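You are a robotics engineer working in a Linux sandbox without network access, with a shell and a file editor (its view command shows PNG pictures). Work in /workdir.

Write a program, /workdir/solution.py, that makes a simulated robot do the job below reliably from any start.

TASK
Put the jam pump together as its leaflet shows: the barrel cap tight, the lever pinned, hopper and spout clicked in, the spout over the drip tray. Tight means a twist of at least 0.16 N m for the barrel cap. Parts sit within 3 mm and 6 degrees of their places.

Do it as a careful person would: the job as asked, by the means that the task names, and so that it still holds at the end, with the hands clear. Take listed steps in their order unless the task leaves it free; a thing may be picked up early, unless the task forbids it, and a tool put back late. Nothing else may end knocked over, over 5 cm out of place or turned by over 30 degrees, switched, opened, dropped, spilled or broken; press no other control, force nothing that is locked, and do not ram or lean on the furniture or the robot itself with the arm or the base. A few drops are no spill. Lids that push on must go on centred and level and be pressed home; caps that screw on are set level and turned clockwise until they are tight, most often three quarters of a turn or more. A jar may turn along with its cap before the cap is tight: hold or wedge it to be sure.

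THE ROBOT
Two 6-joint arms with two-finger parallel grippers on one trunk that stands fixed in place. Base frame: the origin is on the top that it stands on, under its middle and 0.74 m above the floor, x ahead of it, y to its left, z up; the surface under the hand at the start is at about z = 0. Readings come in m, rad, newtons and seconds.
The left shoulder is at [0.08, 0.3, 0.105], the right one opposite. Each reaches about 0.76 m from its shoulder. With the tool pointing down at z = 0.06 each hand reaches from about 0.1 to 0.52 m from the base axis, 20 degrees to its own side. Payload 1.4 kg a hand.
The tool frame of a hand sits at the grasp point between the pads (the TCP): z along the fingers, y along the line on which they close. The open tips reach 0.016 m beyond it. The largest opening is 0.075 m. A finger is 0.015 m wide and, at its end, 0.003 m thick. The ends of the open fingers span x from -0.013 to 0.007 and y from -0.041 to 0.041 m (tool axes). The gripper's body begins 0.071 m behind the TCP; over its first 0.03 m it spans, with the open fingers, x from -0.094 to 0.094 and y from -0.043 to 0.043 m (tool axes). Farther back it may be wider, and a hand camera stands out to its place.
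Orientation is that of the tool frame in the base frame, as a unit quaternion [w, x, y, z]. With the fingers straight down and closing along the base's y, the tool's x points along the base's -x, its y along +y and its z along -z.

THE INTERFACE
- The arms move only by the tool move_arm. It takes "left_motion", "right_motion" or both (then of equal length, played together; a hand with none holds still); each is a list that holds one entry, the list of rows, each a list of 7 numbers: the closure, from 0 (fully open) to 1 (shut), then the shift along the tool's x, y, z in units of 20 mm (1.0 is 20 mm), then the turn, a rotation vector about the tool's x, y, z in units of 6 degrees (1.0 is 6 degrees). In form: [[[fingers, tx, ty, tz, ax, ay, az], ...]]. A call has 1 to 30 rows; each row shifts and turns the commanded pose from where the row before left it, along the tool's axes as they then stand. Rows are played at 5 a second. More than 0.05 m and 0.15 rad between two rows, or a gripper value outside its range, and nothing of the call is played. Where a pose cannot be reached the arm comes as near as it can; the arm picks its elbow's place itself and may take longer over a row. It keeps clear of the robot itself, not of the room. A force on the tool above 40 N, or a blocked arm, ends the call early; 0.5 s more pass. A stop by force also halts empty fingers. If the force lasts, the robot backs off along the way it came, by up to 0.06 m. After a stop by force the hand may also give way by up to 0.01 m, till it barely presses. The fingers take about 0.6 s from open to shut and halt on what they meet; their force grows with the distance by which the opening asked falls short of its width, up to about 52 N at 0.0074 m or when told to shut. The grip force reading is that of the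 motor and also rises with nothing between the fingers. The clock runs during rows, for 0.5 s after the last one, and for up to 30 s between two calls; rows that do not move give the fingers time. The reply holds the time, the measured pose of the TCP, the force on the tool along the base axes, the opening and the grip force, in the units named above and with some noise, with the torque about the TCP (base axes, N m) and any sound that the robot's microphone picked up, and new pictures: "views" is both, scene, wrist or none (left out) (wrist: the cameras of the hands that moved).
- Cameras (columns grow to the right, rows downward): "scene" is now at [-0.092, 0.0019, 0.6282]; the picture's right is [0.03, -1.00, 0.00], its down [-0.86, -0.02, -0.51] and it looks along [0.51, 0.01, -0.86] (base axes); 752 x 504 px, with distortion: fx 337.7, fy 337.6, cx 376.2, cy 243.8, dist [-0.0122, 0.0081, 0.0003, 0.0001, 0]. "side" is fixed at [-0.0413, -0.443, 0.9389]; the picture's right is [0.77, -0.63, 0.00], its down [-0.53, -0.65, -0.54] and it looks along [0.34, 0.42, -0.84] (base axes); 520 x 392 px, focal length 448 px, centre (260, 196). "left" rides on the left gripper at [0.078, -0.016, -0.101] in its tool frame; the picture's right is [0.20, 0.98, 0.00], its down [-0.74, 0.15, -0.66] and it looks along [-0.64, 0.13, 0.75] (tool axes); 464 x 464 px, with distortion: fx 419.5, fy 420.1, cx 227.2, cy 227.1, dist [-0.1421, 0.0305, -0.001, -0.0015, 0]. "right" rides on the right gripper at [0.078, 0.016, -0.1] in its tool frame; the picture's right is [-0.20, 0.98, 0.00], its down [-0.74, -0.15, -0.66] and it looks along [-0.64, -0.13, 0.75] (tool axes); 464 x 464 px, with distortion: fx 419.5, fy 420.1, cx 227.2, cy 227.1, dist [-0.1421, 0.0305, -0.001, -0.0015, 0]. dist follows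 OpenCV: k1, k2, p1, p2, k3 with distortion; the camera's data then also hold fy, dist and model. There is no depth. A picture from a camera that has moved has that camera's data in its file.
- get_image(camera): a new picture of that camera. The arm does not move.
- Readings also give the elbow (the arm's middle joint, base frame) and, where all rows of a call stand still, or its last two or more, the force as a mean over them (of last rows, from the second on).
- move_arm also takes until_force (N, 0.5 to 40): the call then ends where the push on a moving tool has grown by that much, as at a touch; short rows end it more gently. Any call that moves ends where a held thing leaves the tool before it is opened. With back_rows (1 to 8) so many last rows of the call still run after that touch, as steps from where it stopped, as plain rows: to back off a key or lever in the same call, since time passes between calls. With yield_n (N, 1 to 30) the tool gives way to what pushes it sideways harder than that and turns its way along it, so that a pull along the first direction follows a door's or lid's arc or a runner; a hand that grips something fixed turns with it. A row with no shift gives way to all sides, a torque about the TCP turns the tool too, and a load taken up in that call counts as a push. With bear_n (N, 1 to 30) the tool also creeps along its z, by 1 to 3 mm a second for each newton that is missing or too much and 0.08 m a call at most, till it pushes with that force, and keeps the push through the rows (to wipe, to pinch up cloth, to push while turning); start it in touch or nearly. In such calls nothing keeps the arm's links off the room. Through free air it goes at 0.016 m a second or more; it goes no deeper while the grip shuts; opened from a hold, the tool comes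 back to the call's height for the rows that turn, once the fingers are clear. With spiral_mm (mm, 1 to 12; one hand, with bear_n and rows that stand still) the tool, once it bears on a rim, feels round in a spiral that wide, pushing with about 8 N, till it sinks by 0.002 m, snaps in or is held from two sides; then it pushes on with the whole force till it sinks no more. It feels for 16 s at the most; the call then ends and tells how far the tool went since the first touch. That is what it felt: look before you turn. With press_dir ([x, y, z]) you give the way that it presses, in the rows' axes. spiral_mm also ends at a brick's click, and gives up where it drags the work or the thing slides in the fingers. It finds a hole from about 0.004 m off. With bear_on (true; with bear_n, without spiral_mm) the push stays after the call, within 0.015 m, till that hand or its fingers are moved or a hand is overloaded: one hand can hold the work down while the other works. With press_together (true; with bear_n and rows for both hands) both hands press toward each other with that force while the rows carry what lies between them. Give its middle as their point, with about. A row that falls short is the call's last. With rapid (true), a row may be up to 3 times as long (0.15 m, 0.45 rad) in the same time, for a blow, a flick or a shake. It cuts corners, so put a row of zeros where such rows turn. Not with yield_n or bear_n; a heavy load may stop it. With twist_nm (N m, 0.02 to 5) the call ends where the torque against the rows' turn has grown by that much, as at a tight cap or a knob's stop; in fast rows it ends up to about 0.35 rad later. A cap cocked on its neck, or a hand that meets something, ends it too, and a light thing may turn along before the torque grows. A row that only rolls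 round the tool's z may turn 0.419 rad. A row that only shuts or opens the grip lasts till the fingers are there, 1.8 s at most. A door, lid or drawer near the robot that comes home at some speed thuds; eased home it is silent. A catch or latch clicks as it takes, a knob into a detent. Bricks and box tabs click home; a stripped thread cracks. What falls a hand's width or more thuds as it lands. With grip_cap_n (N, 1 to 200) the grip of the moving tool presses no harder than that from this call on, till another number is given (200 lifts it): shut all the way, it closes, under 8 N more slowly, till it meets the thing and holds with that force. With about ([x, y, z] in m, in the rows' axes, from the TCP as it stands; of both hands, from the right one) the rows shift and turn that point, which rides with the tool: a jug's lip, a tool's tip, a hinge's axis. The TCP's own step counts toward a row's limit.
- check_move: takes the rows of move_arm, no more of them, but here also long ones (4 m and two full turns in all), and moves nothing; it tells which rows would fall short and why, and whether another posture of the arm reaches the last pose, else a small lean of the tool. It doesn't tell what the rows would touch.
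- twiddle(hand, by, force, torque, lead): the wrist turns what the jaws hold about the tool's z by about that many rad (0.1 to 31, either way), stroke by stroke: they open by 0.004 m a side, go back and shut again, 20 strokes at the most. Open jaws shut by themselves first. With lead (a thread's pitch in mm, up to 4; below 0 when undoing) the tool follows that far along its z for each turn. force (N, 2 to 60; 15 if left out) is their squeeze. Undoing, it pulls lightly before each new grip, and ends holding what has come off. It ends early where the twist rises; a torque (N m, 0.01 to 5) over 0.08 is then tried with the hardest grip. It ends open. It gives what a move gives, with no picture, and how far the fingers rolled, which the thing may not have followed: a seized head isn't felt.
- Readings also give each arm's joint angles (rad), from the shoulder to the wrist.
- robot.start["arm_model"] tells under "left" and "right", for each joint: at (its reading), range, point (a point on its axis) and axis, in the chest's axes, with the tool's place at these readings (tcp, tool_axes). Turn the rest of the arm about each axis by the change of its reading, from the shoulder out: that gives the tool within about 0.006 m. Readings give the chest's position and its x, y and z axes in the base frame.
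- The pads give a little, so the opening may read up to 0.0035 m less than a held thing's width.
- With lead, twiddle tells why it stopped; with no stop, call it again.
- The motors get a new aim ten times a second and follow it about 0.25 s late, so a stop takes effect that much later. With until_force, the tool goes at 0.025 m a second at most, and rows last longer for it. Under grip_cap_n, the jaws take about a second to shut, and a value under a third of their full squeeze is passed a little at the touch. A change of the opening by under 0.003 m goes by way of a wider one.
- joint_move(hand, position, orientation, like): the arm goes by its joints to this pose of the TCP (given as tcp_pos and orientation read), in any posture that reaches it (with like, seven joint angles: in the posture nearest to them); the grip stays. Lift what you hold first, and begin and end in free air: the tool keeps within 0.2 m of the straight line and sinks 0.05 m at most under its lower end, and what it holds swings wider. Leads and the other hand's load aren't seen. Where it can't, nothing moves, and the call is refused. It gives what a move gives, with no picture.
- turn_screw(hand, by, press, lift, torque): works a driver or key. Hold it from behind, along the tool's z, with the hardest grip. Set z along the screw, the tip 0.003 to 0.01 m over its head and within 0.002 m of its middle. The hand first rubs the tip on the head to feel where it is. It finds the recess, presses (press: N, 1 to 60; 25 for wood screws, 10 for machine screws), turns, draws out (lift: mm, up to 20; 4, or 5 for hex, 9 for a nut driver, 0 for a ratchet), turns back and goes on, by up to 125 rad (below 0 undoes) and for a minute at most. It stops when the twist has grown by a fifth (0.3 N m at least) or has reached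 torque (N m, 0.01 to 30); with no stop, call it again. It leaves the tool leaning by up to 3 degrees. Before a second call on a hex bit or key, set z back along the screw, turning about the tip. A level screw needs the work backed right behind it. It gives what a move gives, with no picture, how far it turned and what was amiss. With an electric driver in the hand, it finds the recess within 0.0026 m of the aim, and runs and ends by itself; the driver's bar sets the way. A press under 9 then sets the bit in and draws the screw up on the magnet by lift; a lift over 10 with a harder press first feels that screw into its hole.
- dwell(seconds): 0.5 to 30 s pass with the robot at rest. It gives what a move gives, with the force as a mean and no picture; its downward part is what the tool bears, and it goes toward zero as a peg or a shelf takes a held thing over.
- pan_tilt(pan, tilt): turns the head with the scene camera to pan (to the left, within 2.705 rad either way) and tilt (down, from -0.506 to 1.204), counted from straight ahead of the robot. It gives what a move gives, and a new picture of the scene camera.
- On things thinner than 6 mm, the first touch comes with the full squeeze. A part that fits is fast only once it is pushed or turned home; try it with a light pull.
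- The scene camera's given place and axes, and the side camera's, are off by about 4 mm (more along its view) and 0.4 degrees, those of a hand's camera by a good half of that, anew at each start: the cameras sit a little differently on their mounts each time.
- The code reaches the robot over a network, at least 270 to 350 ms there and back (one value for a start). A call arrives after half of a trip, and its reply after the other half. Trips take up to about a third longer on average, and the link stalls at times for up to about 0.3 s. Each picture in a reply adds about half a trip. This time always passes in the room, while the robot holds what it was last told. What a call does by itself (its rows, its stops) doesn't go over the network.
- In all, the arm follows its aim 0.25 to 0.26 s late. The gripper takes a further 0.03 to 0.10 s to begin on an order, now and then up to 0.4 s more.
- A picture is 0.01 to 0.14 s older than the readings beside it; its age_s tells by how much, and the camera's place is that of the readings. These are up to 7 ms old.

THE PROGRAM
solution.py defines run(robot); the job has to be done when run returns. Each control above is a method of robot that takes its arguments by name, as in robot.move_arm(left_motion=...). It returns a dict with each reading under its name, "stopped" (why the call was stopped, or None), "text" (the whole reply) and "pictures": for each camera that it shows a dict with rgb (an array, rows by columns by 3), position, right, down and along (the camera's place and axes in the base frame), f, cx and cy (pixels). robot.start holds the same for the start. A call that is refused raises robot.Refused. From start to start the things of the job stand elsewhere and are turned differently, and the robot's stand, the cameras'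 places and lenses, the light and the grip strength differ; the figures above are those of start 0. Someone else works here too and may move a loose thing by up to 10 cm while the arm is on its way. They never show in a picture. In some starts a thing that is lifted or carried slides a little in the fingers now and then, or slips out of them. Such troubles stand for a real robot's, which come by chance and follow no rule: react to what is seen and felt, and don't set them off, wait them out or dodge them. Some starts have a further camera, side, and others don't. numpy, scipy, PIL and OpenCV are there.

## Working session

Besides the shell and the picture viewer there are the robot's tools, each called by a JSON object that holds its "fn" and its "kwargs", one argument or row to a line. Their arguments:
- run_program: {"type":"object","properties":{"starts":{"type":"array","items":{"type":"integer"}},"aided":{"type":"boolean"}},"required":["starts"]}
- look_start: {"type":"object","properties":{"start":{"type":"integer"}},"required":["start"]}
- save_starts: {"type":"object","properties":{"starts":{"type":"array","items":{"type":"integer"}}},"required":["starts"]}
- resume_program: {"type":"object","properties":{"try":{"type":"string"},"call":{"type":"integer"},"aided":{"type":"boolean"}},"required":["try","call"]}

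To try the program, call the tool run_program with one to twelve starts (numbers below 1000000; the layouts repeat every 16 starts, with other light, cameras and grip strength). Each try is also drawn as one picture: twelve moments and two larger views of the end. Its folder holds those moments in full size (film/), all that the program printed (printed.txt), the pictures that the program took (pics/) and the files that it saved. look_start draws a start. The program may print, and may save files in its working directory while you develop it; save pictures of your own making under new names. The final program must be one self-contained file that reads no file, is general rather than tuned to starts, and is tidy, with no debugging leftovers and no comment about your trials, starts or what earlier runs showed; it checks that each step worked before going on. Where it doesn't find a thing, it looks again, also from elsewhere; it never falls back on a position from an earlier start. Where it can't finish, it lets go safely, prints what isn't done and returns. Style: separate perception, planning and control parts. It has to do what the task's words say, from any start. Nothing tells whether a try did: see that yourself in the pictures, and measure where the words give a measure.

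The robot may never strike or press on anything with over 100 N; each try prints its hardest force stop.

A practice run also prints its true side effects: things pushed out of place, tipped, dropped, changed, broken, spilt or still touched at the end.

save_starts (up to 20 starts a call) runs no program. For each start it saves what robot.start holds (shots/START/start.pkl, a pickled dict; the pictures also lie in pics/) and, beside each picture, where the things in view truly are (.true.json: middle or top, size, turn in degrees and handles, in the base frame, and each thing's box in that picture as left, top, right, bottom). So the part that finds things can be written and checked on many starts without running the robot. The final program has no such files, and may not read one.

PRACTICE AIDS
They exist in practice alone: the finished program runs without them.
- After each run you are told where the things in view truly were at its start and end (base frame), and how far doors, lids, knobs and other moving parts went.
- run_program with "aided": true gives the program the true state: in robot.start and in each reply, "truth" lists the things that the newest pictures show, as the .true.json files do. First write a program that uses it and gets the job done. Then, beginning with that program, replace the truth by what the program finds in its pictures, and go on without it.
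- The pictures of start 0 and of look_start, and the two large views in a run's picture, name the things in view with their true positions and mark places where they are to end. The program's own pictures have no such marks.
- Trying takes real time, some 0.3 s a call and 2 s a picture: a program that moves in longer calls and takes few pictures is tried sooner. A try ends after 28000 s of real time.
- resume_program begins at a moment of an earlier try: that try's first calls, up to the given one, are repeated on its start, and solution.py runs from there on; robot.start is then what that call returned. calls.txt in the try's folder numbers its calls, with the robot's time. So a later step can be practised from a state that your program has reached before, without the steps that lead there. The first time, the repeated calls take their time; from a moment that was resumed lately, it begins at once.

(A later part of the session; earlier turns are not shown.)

View /workdir/tmp/a.png

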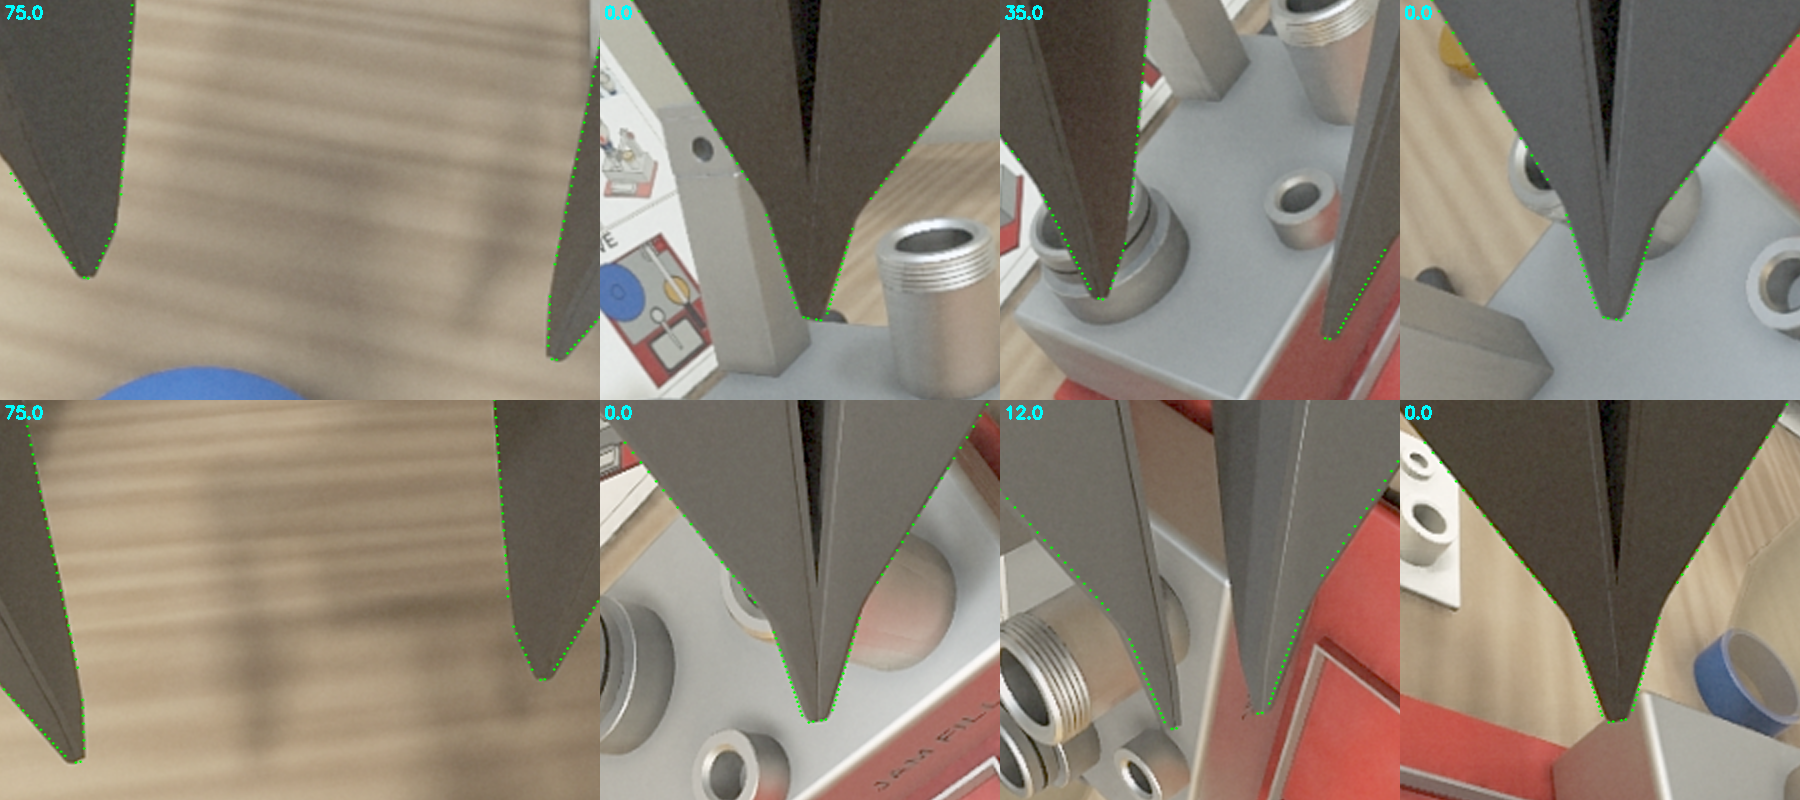

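```bash
cd /workdir && ls -la . src dev runs && wc -l src/*.py dev/*.py tools.py
```

```text
.:
total 80
drwxr-xr-x  9 agent agent  4096 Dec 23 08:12 .
drwxr-xr-x 22 root  root   4096 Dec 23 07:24 ..
-rwxr-xr-x  1 agent agent    52 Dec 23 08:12 build.sh
drwxr-xr-x  2 agent agent  4096 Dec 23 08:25 dev
-rw-r--r--  1 agent agent 19283 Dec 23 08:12 lib.py
drwxr-xr-x  2 agent agent  4096 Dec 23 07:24 pics
drwxr-xr-x  7 agent agent  4096 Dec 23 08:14 runs
drwxr-xr-x 18 agent agent  4096 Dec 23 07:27 shots
-rw-r--r--  1 agent agent  9555 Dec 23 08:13 solution.py
drwxr-xr-x  2 agent agent  4096 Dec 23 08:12 src
drwxr-xr-x  3 agent agent  4096 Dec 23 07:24 start0
drwxr-xr-x  2 agent agent  4096 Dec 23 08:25 tmp
-rw-r--r--  1 agent agent  2433 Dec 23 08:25 tools.py

dev:
total 44
drwxr-xr-x 2 agent agent 4096 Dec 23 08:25 .
drwxr-xr-x 9 agent agent 4096 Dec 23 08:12 ..
-rw-r--r-- 1 agent agent 3059 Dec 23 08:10 ba0.py
-rw-r--r-- 1 agent agent 6479 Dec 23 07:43 base0.py
-rw-r--r-- 1 agent agent 4282 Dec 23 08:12 fitbase.py
-rw-r--r-- 1 agent agent 3297 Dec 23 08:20 fitbase2.py
-rw-r--r-- 1 agent agent 3092 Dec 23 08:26 fitfinger.py
-rw-r--r-- 1 agent agent  718 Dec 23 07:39 kin0.py
-rw-r--r-- 1 agent agent 2375 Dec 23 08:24 kincal.py

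runs:
total 28
drwxr-xr-x 7 agent agent 4096 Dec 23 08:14 .
drwxr-xr-x 9 agent agent 4096 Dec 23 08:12 ..
drwxr-xr-x 4 agent agent 4096 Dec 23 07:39 002_start0
drwxr-xr-x 4 agent agent 4096 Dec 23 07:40 003_start0
drwxr-xr-x 4 agent agent 4096 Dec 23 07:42 004_start0
drwxr-xr-x 4 agent agent 4096 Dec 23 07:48 005_start0
drwxr-xr-x 4 agent agent 4096 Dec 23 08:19 006_start4

src:
total 36
drwxr-xr-x 2 agent agent 4096 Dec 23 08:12 .
drwxr-xr-x 9 agent agent 4096 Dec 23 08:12 ..
-rw-r--r-- 1 agent agent  224 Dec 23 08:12 00_header.py
-rw-r--r-- 1 agent agent 5533 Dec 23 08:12 10_geometry.py
-rw-r--r-- 1 agent agent 5417 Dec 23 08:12 20_shapes.py
-rw-r--r-- 1 agent agent 8109 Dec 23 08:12 30_edges.py
   10 src/00_header.py
  168 src/10_geometry.py
  107 src/20_shapes.py
  153 src/30_edges.py
   36 dev/ba0.py
  129 dev/base0.py
   65 dev/fitbase.py
   49 dev/fitbase2.py
   51 dev/fitfinger.py
   19 dev/kin0.py
   38 dev/kincal.py
   43 tools.py
  868 total
```

```bash
cd /workdir && cat src/00_header.py src/10_geometry.py
```

```text
"""Assembles the jam pump as its leaflet shows."""
import itertools
import math

import cv2
import numpy as np
from scipy import ndimage
from scipy.optimize import least_squares
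from scipy.spatial.transform import Rotation

# ======================================================================================
# Geometry: rigid transforms and the arms' kinematics
# ======================================================================================

MM = 1e-3
DEG = math.pi / 180
EX, EY, EZ = np.eye(3)
HANDS = ("left", "right")
SIDE = {"left": -1.0, "right": 1.0}
OTHER = {"left": "right", "right": "left"}


def unit(v):
    return np.asarray(v, float) / np.linalg.norm(v)


def wrap(angle):
    return (angle + math.pi) % (2 * math.pi) - math.pi


def skew(v):
    return np.array([[0, -v[2], v[1]], [v[2], 0, -v[0]], [-v[1], v[0], 0.0]])


def rot(vector):
    return cv2.Rodrigues(np.asarray(vector, float))[0]


def rotvec(matrix):
    return Rotation.from_matrix(matrix[:3, :3]).as_rotvec()


def rot_between(a, b):
    """The smallest rotation that takes direction a to direction b."""
    axis = np.cross(a, b)
    return rot(axis / (np.linalg.norm(axis) + 1e-12) * math.atan2(np.linalg.norm(axis), np.dot(a, b)))


def pose(position=(0, 0, 0), rotation=None):
    out = np.eye(4)
    out[:3, 3] = position
    if rotation is not None:
        out[:3, :3] = rotation
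    return out


def flat_pose(x, y, yaw, z=0.0):
    return pose((x, y, z), rot(EZ * yaw))


def turn(axis, angle):
    return pose(rotation=rot(np.asarray(axis, float) * angle))


def inv(frame):
    return pose(-frame[:3, :3].T @ frame[:3, 3], frame[:3, :3].T)


def apply(frame, points):
    return np.asarray(points, float) @ frame[:3, :3].T + frame[:3, 3]


def yaw_of(frame):
    return math.atan2(frame[1, 0], frame[0, 0])


def tilt_of(frame):
    return math.acos(np.clip(frame[2, 2], -1, 1))


def exp6(delta):
    return pose(delta[:3], rot(delta[3:]))


def log6(frame):
    return np.r_[frame[:3, 3], rotvec(frame)]


def adjoint(frame):
    """Carries a small motion from the frame's own axes to those that the frame is given in."""
    out = np.zeros((6, 6))
    out[:3, :3] = out[3:, 3:] = frame[:3, :3]
    out[:3, 3:] = skew(frame[:3, 3]) @ frame[:3, :3]
    return out


def spread(shift, angle):
    """Covariance of a pose from its standard deviations in mm and degrees."""
    return np.diag(np.r_[np.ones(3) * shift * MM, np.ones(3) * angle * DEG] ** 2)


def blend(a, b, share):
    return pose(a[:3, 3] + share * (b[:3, 3] - a[:3, 3]), a[:3, :3] @ rot(share * rotvec(inv(a) @ b)))


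def gap(a, b):
    """Distance and angle between two poses."""
    return np.linalg.norm(a[:3, 3] - b[:3, 3]), np.linalg.norm(rotvec(inv(a) @ b))


def shifted(frame, offset):
    return pose(frame[:3, 3] + offset, frame[:3, :3])


UPPER_ARM, FOREARM, FOREARM_BEND, WRIST_LINK = 0.264, math.hypot(0.06, 0.245), math.atan2(0.06, 0.245), 0.074
WRIST_TO_TCP = np.array([0.044, 0.0, 0.1663])
JOINT_LOW = np.array([-2.583, -1.536, 0.035, -1.536, -1.536, -2.059])
JOINT_HIGH = np.array([3.019, 2.059, 3.054, 1.536, 1.536, 2.059])


def arm_root(hand):
    return np.array([0.06, -0.3 * SIDE[hand], 0.0])


def _axis_rotations(axis, angles):
    i, j = (axis + 1) % 3, (axis + 2) % 3
    out = np.zeros(np.shape(angles) + (3, 3))
    out[..., axis, axis] = 1
    out[..., i, i] = out[..., j, j] = np.cos(angles)
    out[..., j, i] = np.sin(angles)
    out[..., i, j] = -out[..., j, i]
    return out


def link_frames(hand, q):
    """Frames (..., 7, 4, 4) at the six joints and at the TCP, for joint angles (..., 6)."""
    q, s = np.asarray(q, float), SIDE[hand]
    chain = ((arm_root(hand), 2, s * q[..., 0]), ((0.02, 0, 0.105), 1, q[..., 1]), ((0, 0, UPPER_ARM), 1, q[..., 2]),
             ((-0.06, 0, 0.245), 1, q[..., 3]), ((0, 0, WRIST_LINK), 0, s * q[..., 4]), ((0, 0, 0), 2, s * q[..., 5]),
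             (WRIST_TO_TCP, 2, 0 * q[..., 5]))
    out = np.zeros(q.shape[:-1] + (7, 4, 4))
    out[..., 3, 3] = 1
    rotation, position = np.eye(3), np.zeros(3)
    for k, (offset, axis, angle) in enumerate(chain):
        position = position + rotation @ np.asarray(offset, float)
        rotation = rotation @ _axis_rotations(axis, angle)
        out[..., k, :3, :3], out[..., k, :3, 3] = rotation, position
    return out


def forward(hand, q):
    return link_frames(hand, q)[..., 6, :, :]


def inverse(hand, tool):
    """Joint angles (..., 6) for tool poses (..., 4, 4); NaN where the arm is too short."""
    s, rotation = SIDE[hand], tool[..., :3, :3]
    wrist = tool[..., :3, 3] - rotation @ WRIST_TO_TCP - arm_root(hand)
    swing = np.arctan2(wrist[..., 1], wrist[..., 0])
    m = _axis_rotations(2, -swing) @ rotation
    pitch = (np.arctan2(m[..., 0, 2], m[..., 2, 2]) + 0.5) % (2 * math.pi) - 0.5
    out = np.hypot(wrist[..., 0], wrist[..., 1]) - 0.02 - WRIST_LINK * np.sin(pitch)
    up = wrist[..., 2] - 0.105 - WRIST_LINK * np.cos(pitch)
    cosine = (out ** 2 + up ** 2 - UPPER_ARM ** 2 - FOREARM ** 2) / (2 * UPPER_ARM * FOREARM)
    bend = np.where(np.abs(cosine) <= 1, np.arccos(np.clip(cosine, -1, 1)), np.nan)
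    lean = np.arctan2(out, up) - np.arctan2(FOREARM * np.sin(bend), UPPER_ARM + FOREARM * np.cos(bend))
    elbow = bend + FOREARM_BEND
    return np.stack([s * swing, lean, elbow, pitch - lean - elbow, s * np.arcsin(np.clip(-m[..., 1, 2], -1, 1)),
                     s * np.arctan2(m[..., 1, 0], m[..., 1, 1])], -1)


def joint_margin(q):
    """How far the joints are from their ends, in rad; a nearly straight elbow counts as an end."""
    room = np.minimum(q - JOINT_LOW, JOINT_HIGH - q)
    room[..., 2] = np.minimum(room[..., 2], 0.5 * (q[..., 2] - FOREARM_BEND - 0.15))
    return np.nan_to_num(room.min(-1), nan=-1.0)
```

```bash
cd /workdir && cat src/20_shapes.py src/30_edges.py tools.py
```

```text
# ======================================================================================
# Shapes: edges that a camera can see and solids that hide them (written in mm)
# ======================================================================================

class Shape:
    """A rigid thing as sampled edges, round outlines, and boxes and cylinders that block the view."""

    def __init__(self, spacing=2.0):
        self.spacing = spacing
        self.points, self.tangents = np.zeros((0, 3)), np.zeros((0, 3))
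        self.limbs, self.spheres, self.solids = [], [], []

    def _edge(self, points, tangents):
        self.points = np.r_[self.points, np.asarray(points) * MM]
        self.tangents = np.r_[self.tangents, tangents]

    def _count(self, length):
        return max(2, int(length / self.spacing + 0.37))

    def line(self, a, b, trim=0.0):
        a, b = np.array(a, float), np.array(b, float)
        along = unit(b - a)
        a, b = a + trim * along, b - trim * along
        n = self._count(np.linalg.norm(b - a))
        self._edge(a + np.outer((np.arange(n) + 0.5) / n, b - a), np.tile(along, (n, 1)))

    def rectangle(self, x0, x1, y0, y1, z, trim=0.0):
        corners = [(x0, y0, z), (x1, y0, z), (x1, y1, z), (x0, y1, z)]
        for k in range(4):
            self.line(corners[k - 1], corners[k], trim)

    def circle(self, centre, radius, axis=EZ, arc=(0.0, 2 * math.pi)):
        n = max(4, self._count(radius * (arc[1] - arc[0])))
        angle = arc[0] + (np.arange(n) + 0.5) / n * (arc[1] - arc[0])
        frame = rot_between(EZ, axis)
        outward = np.c_[np.cos(angle), np.sin(angle), 0 * angle] @ frame.T
        self._edge(np.asarray(centre) + radius * outward, np.cross(axis, outward))

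    def limb(self, a, b, radius_a, radius_b=None):
        """The outline of a cylinder or cone from a to b."""
        a, b = np.array(a, float), np.array(b, float)
        radius_b = radius_a if radius_b is None else radius_b
        self.limbs.append((a * MM, b * MM, radius_a * MM, radius_b * MM, self._count(np.linalg.norm(b - a))))

    def sphere(self, centre, radius):
        self.spheres.append((np.array(centre) * MM, radius * MM))

    def box(self, x0, x1, y0, y1, z0, z1):
        low, high = np.array([x0, y0, z0]) * MM, np.array([x1, y1, z1]) * MM
        self.solids.append((False, pose((low + high) / 2), (high - low) / 2))

    def cylinder(self, a, b, radius):
        a, b = np.array(a, float) * MM, np.array(b, float) * MM
        half = np.array([radius * MM, radius * MM, np.linalg.norm(b - a) / 2])
        self.solids.append((True, pose((a + b) / 2, rot_between(EZ, unit(b - a))), half))

    def drum(self, x, y, radius, z0, z1, rims=()):
        """An upright cylinder with its outline, and circles given as (radius, height)."""
        self.cylinder((x, y, z0), (x, y, z1), radius)
        self.limb((x, y, z0), (x, y, z1), radius)
        for r, z in rims:
            self.circle((x, y, z), r)

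    def edges_from(self, eye):
        """Edge points and their tangents, with the outlines as they are seen from eye."""
        points, tangents = [self.points], [self.tangents]
        for a, b, ra, rb, n in self.limbs:
            length = np.linalg.norm(b - a)
            axis, sight = (b - a) / length, eye - a
            across = sight - axis * (sight @ axis)
            reach = np.linalg.norm(across) + 1e-9
            cosine = (ra + (rb - ra) / length * (sight @ axis)) / reach
            if abs(cosine) >= 1:
                continue
            for sign in (-1, 1):
                outward = (cosine * across + sign * math.sqrt(1 - cosine ** 2) * np.cross(axis, across)) / reach
                start, end = a + ra * outward, b + rb * outward
                points.append(start + np.outer((np.arange(n) + 0.5) / n, end - start))
                tangents.append(np.tile(unit(end - start), (n, 1)))
        for centre, radius in self.spheres:
            sight = unit(eye - centre)
            angle = np.arange(32) * math.pi / 16
            outward = np.c_[np.cos(angle), np.sin(angle), 0 * angle] @ rot_between(EZ, sight).T
            lean = radius / np.linalg.norm(eye - centre)
            points.append(centre + radius * (math.sqrt(1 - lean ** 2) * outward + lean * sight))
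            tangents.append(np.cross(sight, outward))
        return np.concatenate(points), np.concatenate(tangents)

    def hides(self, points, eye, grow):
        """Which points have one of the solids, grown by that much, between them and the eye."""
        hidden = np.zeros(len(points), bool)
        for is_round, frame, half in self.solids:
            start = (points - frame[:3, 3]) @ frame[:3, :3]
            ray = (eye - points) @ frame[:3, :3]
            ray = np.where(np.abs(ray) < 1e-9, 1e-9, ray)
            half = np.maximum(half + grow, 0.1 * MM)
            first, second = (-half - start) / ray, (half - start) / ray
            enter, leave = np.minimum(first, second).max(1), np.maximum(first, second).min(1)
            if is_round:
                a = (ray[:, :2] ** 2).sum(1)
                b = (ray[:, :2] * start[:, :2]).sum(1)
                root = np.sqrt(np.maximum(b * b - a * ((start[:, :2] ** 2).sum(1) - half[0] ** 2), 0))
                enter, leave = np.maximum(enter, (-b - root) / a), np.minimum(leave, (-b + root) / a)
            hidden |= np.maximum(enter, 0) < np.minimum(leave, 1)
        return hidden


# ======================================================================================
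# Perception, part 1: pictures, and fitting shapes to their edges
# ======================================================================================

class Picture:
    """One picture with its lens and the camera's place as the robot reads it."""

    def __init__(self, data):
        self.rgb = np.asarray(data["rgb"])[..., :3]
        self.height, self.width = self.rgb.shape[:2]
        self.focal = np.array([data["f"], data.get("fy", data["f"])])
        self.centre = np.array([data["cx"], data["cy"]])
        self.dist = np.array(data.get("dist", np.zeros(5)), float)
        axes = np.array([data["right"], data["down"], data["along"]]).T
        self.frame = pose(data["position"], Rotation.from_matrix(axes).as_matrix())
        self.blocked = np.zeros(self.rgb.shape[:2], bool)
        self.tone = cv2.GaussianBlur(np.log(self.rgb.astype(np.float32) + 22), (0, 0), 0.7)
        self._edge_maps = None

    def project(self, points):
        """Pixels of points that are given in the camera's axes."""
        depth = np.maximum(points[..., 2], 1e-3)
        x, y = np.clip(points[..., 0] / depth, -1.5, 1.5), np.clip(points[..., 1] / depth, -1.5, 1.5)
        k1, k2, p1, p2, _ = self.dist
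        r2 = x * x + y * y
        gain = 1 + r2 * (k1 + k2 * r2)
        return np.stack([x * gain + 2 * p1 * x * y + p2 * (r2 + 2 * x * x),
                         y * gain + p1 * (r2 + 2 * y * y) + 2 * p2 * x * y], -1) * self.focal + self.centre

    def rays(self, pixels):
        """Directions, in the camera's axes, of pixels."""
        matrix = np.array([[self.focal[0], 0, self.centre[0]], [0, self.focal[1], self.centre[1]], [0, 0, 1]])
        flat = cv2.undistortPoints(np.asarray(pixels, float).reshape(-1, 1, 2), matrix, self.dist)[:, 0]
        return np.c_[flat, np.ones(len(flat))]

    def shows(self, pixels, border=3):
        """Which pixels lie in the picture and are not covered by the hand."""
        size = np.array([self.width, self.height])
        inside = ((pixels >= border) & (pixels <= size - 1 - border)).all(-1)
        index = np.clip(np.rint(pixels).astype(int), 0, size - 1)
        return inside & ~self.blocked[index[..., 1], index[..., 0]]

    def edge_maps(self):
        """Edge strength, from 0 to 1, across each of eight directions."""
        if self._edge_maps is None:
            gx = cv2.Sobel(self.tone, cv2.CV_32F, 1, 0, scale=0.125)
            gy = cv2.Sobel(self.tone, cv2.CV_32F, 0, 1, scale=0.125)
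            xx, yy, xy = (gx * gx).mean(2), (gy * gy).mean(2), (gx * gy).mean(2)
            size = strength(np.sqrt(xx + yy)) * ~self.blocked
            maps = []
            for angle in np.arange(8) * math.pi / 8:
                c, s = math.cos(angle), math.sin(angle)
                share = (c * c * xx + 2 * c * s * xy + s * s * yy) / (xx + yy + 1e-9)
                maps.append((size * share ** 3).astype(np.float32))
            self._edge_maps = np.array(maps)
        return self._edge_maps


def strength(gradient):
    return gradient ** 2 / (gradient ** 2 + 0.022 ** 2)


def seen_edges(picture, shape, placed, others=()):
    """The shape's visible edge points, with their pixels and normals, when it is placed so in the camera's axes."""
    back = inv(placed)
    points, tangents = shape.edges_from(back[:3, 3])
    local = apply(placed, points)
    pixels = picture.project(local)
    ahead = picture.project(apply(placed, points + 1e-4 * tangents)) - pixels
    length = np.linalg.norm(ahead, axis=1)
    keep = picture.shows(pixels) & (local[:, 2] > 0.02) & (length * local[:, 2] > 0.2e-4 * picture.focal[0])
    keep[keep] = ~shape.hides(points[keep], back[:3, 3], -0.5 * MM)
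    for other, other_placed, grow in others:
        other_back = inv(other_placed)
        keep[keep] = ~other.hides(apply(other_back, local[keep]), other_back[:3, 3], grow)
    normals = np.c_[-ahead[keep, 1], ahead[keep, 0]] / length[keep, None]
    return points[keep], pixels[keep], normals, keep


def nearest_edges(picture, pixels, normals, sigma):
    """For each pixel the offset along its normal to the likeliest edge, and that edge's weight."""
    steps = np.arange(-math.ceil(5 * sigma) - 3, math.ceil(5 * sigma) + 4) * 0.5
    profile = 0
    for slide in (-1.2, 0.0, 1.2):
        base = pixels + slide * np.c_[normals[:, 1], -normals[:, 0]]
        grid = (base[:, None] + steps[None, :, None] * normals[:, None]).astype(np.float32)
        profile = profile + cv2.remap(picture.tone, grid, None, cv2.INTER_LINEAR, borderMode=cv2.BORDER_REPLICATE)
    slope = np.sqrt(((profile[:, 3:] - profile[:, :-3]) ** 2).mean(2)) / 4.5
    steps = steps[:-3] + 0.75
    before, here, after = slope[:, :-2], slope[:, 1:-1], slope[:, 2:]
    offset = steps[1:-1] + 0.25 * (before - after) / np.minimum(before - 2 * here + after, -1e-9)
    weight = np.where((here >= before) & (here > after), strength(here) * np.exp(-0.5 * (offset / sigma) ** 2), 0)
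    best = weight.argmax(1)
    rows = np.arange(len(pixels))
    found = weight[rows, best] > 0
    return np.where(found, offset[rows, best], 0), weight[rows, best]


def edge_jacobian(picture, placed, points, normals):
    """How far each edge pixel moves along its normal for a small motion of the shape in its own axes."""
    local = apply(placed, points)
    pixels = picture.project(local)
    slope = np.stack([((picture.project(local + 1e-5 * axis) - pixels) * normals).sum(1) for axis in np.eye(3)], 1)
    slope = slope @ placed[:3, :3] / 1e-5
    return np.c_[slope, np.cross(points, slope)]


class Fit:
    """A shape's pose in the camera's axes, what the picture tells about it, and how well the edges agree."""

    def __init__(self, placed, information, support, count):
        self.placed, self.information, self.support, self.count = placed, information, support, count


def refine(picture, shape, start, expected, covariance, others=(), sigmas=(3, 3, 2, 2, 1.4, 1.0, 1.0)):
    """Pulls the shape onto the edges near start, held back by a prior on its pose."""
    placed, prior = start, np.linalg.inv(covariance)
    information, support, count = np.zeros((6, 6)), 0.0, 0
    for sigma in sigmas:
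        points, pixels, normals, _ = seen_edges(picture, shape, placed, others)
        count = len(points)
        if count < 8:
            return Fit(placed, np.zeros((6, 6)), 0.0, count)
        offset, weight = nearest_edges(picture, pixels, normals, sigma)
        jacobian = edge_jacobian(picture, placed, points, normals)
        weighted = jacobian.T * weight / (1.0 + count / 150)
        information = weighted @ jacobian
        step = np.linalg.solve(information + prior, weighted @ offset + prior @ log6(inv(placed) @ expected))
        placed, support = placed @ exp6(step), weight.mean()
    return Fit(placed, information, support, count)


def best_shifts(picture, shape, placed, reach, others=(), count=3):
    """The best (score, pose) when the shape's outline is slid over the picture by up to reach pixels."""
    points, pixels, normals, _ = seen_edges(picture, shape, placed, others)
    if len(points) < 8:
        return []
    pick = np.linspace(0, len(points) - 1, min(len(points), 500)).astype(int)
    maps = np.pad(picture.edge_maps(), ((0, 0), (reach, reach), (reach, reach)))
    bins = np.rint(np.arctan2(normals[pick, 1], normals[pick, 0]) * 8 / math.pi).astype(int) % 8
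    score = np.zeros((2 * reach + 1, 2 * reach + 1), np.float32)
    for b, (x, y) in zip(bins, np.rint(pixels[pick]).astype(int)):
        score += maps[b, y:y + 2 * reach + 1, x:x + 2 * reach + 1]
    score = cv2.GaussianBlur(score / len(pick), (0, 0), 1.0)
    rows, columns = np.nonzero(score == ndimage.maximum_filter(score, 7))
    middle = apply(placed, points.mean(0))
    pixel, out = picture.project(middle), []
    for k in np.argsort(-score[rows, columns])[:count]:
        ray = picture.rays(pixel + (columns[k] - reach, rows[k] - reach))[0]
        out.append((float(score[rows[k], columns[k]]), shifted(placed, ray * middle[2] - middle)))
    return out


import pickle, json, numpy as np, cv2, glob
from PIL import Image
def load(s): return pickle.load(open(f'/workdir/shots/{s}/start.pkl','rb'))
def truth(s):
    out={}
    for f in sorted(glob.glob(f'/workdir/shots/{s}/pics/*.true.json')):
        for t in json.load(open(f))['things']:
            out.setdefault(t['name'],t)
    return out
def save(name,img): Image.fromarray(np.ascontiguousarray(img)).save(f'/workdir/tmp/{name}.png')
def up(img,k): return cv2.resize(img,None,fx=k,fy=k,interpolation=cv2.INTER_CUBIC)
def grid(imgs,n):
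    h=max(i.shape[0] for i in imgs); w=max(i.shape[1] for i in imgs)
    r=(len(imgs)+n-1)//n
    o=np.zeros((r*h,n*w,3),np.uint8)
    for k,i in enumerate(imgs): o[k//n*h:k//n*h+i.shape[0],k%n*w:k%n*w+i.shape[1]]=i
    return o
def gam(img,g=0.7): return (255*(img/255.)**g).astype(np.uint8)
def label(img,t):
    img=np.ascontiguousarray(img).copy(); cv2.putText(img,str(t),(4,18),0,0.55,(0,255,255),2); return img
def draw(pic,items,k=2,g=0.7,flip=True):
    "items: (shape, placed, others, colour)"
    import lib
    im=up(gam(pic.rgb,g),k)
    for shape,placed,others,col in items:
        _,px,_,_=lib.seen_edges(pic,shape,placed,others)
        for p in px: cv2.circle(im,tuple(np.rint(((p+.5)*k-.5)*8).astype(int)),6,col,-1,cv2.LINE_AA,3)
    return im[::-1,::-1] if flip else im
def rectify(pic,F,x0,x1,y0,y1,k=4,step=10,g=.5):
    "F: plane frame in camera axes; ranges in mm; picture x right, y down"
    import lib
    xs=np.arange(x0,x1,1/k);ys=np.arange(y0,y1,1/k);X,Y=np.meshgrid(xs,ys)
    px=pic.project(lib.apply(F,np.stack([X,Y,0*X],-1)/1000)).astype(np.float32)
    im=cv2.remap(gam(pic.rgb,g),px,None,cv2.INTER_CUBIC); ov=im.copy()
    for x in range(int(np.ceil(x0/step))*step,x1,step): cv2.line(ov,(int((x-x0)*k),0),(int((x-x0)*k),im.shape[0]),(0,255,0) if x else (255,0,0),1)
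    for y in range(int(np.ceil(y0/step))*step,y1,step): cv2.line(ov,(0,int((y-y0)*k)),(im.shape[1],int((y-y0)*k)),(0,255,0) if y else (255,0,0),1)
    im=cv2.addWeighted(im,.7,ov,.3,0)
    for x in range(int(np.ceil(x0/step/2))*step*2,x1,step*2): cv2.putText(im,str(x),(int((x-x0)*k)-8,im.shape[0]-4),0,.4,(0,0,255),1)
    for y in range(int(np.ceil(y0/step/2))*step*2,y1,step*2): cv2.putText(im,str(y),(0,int((y-y0)*k)+4),0,.4,(0,0,255),1)
    return im
def toolpose(r,h):
    import lib
    return lib.pose(r[h+'_tcp_pos'],lib.Rotation.from_quat(np.roll(r[h+'_orientation'],-1)).as_matrix())
```

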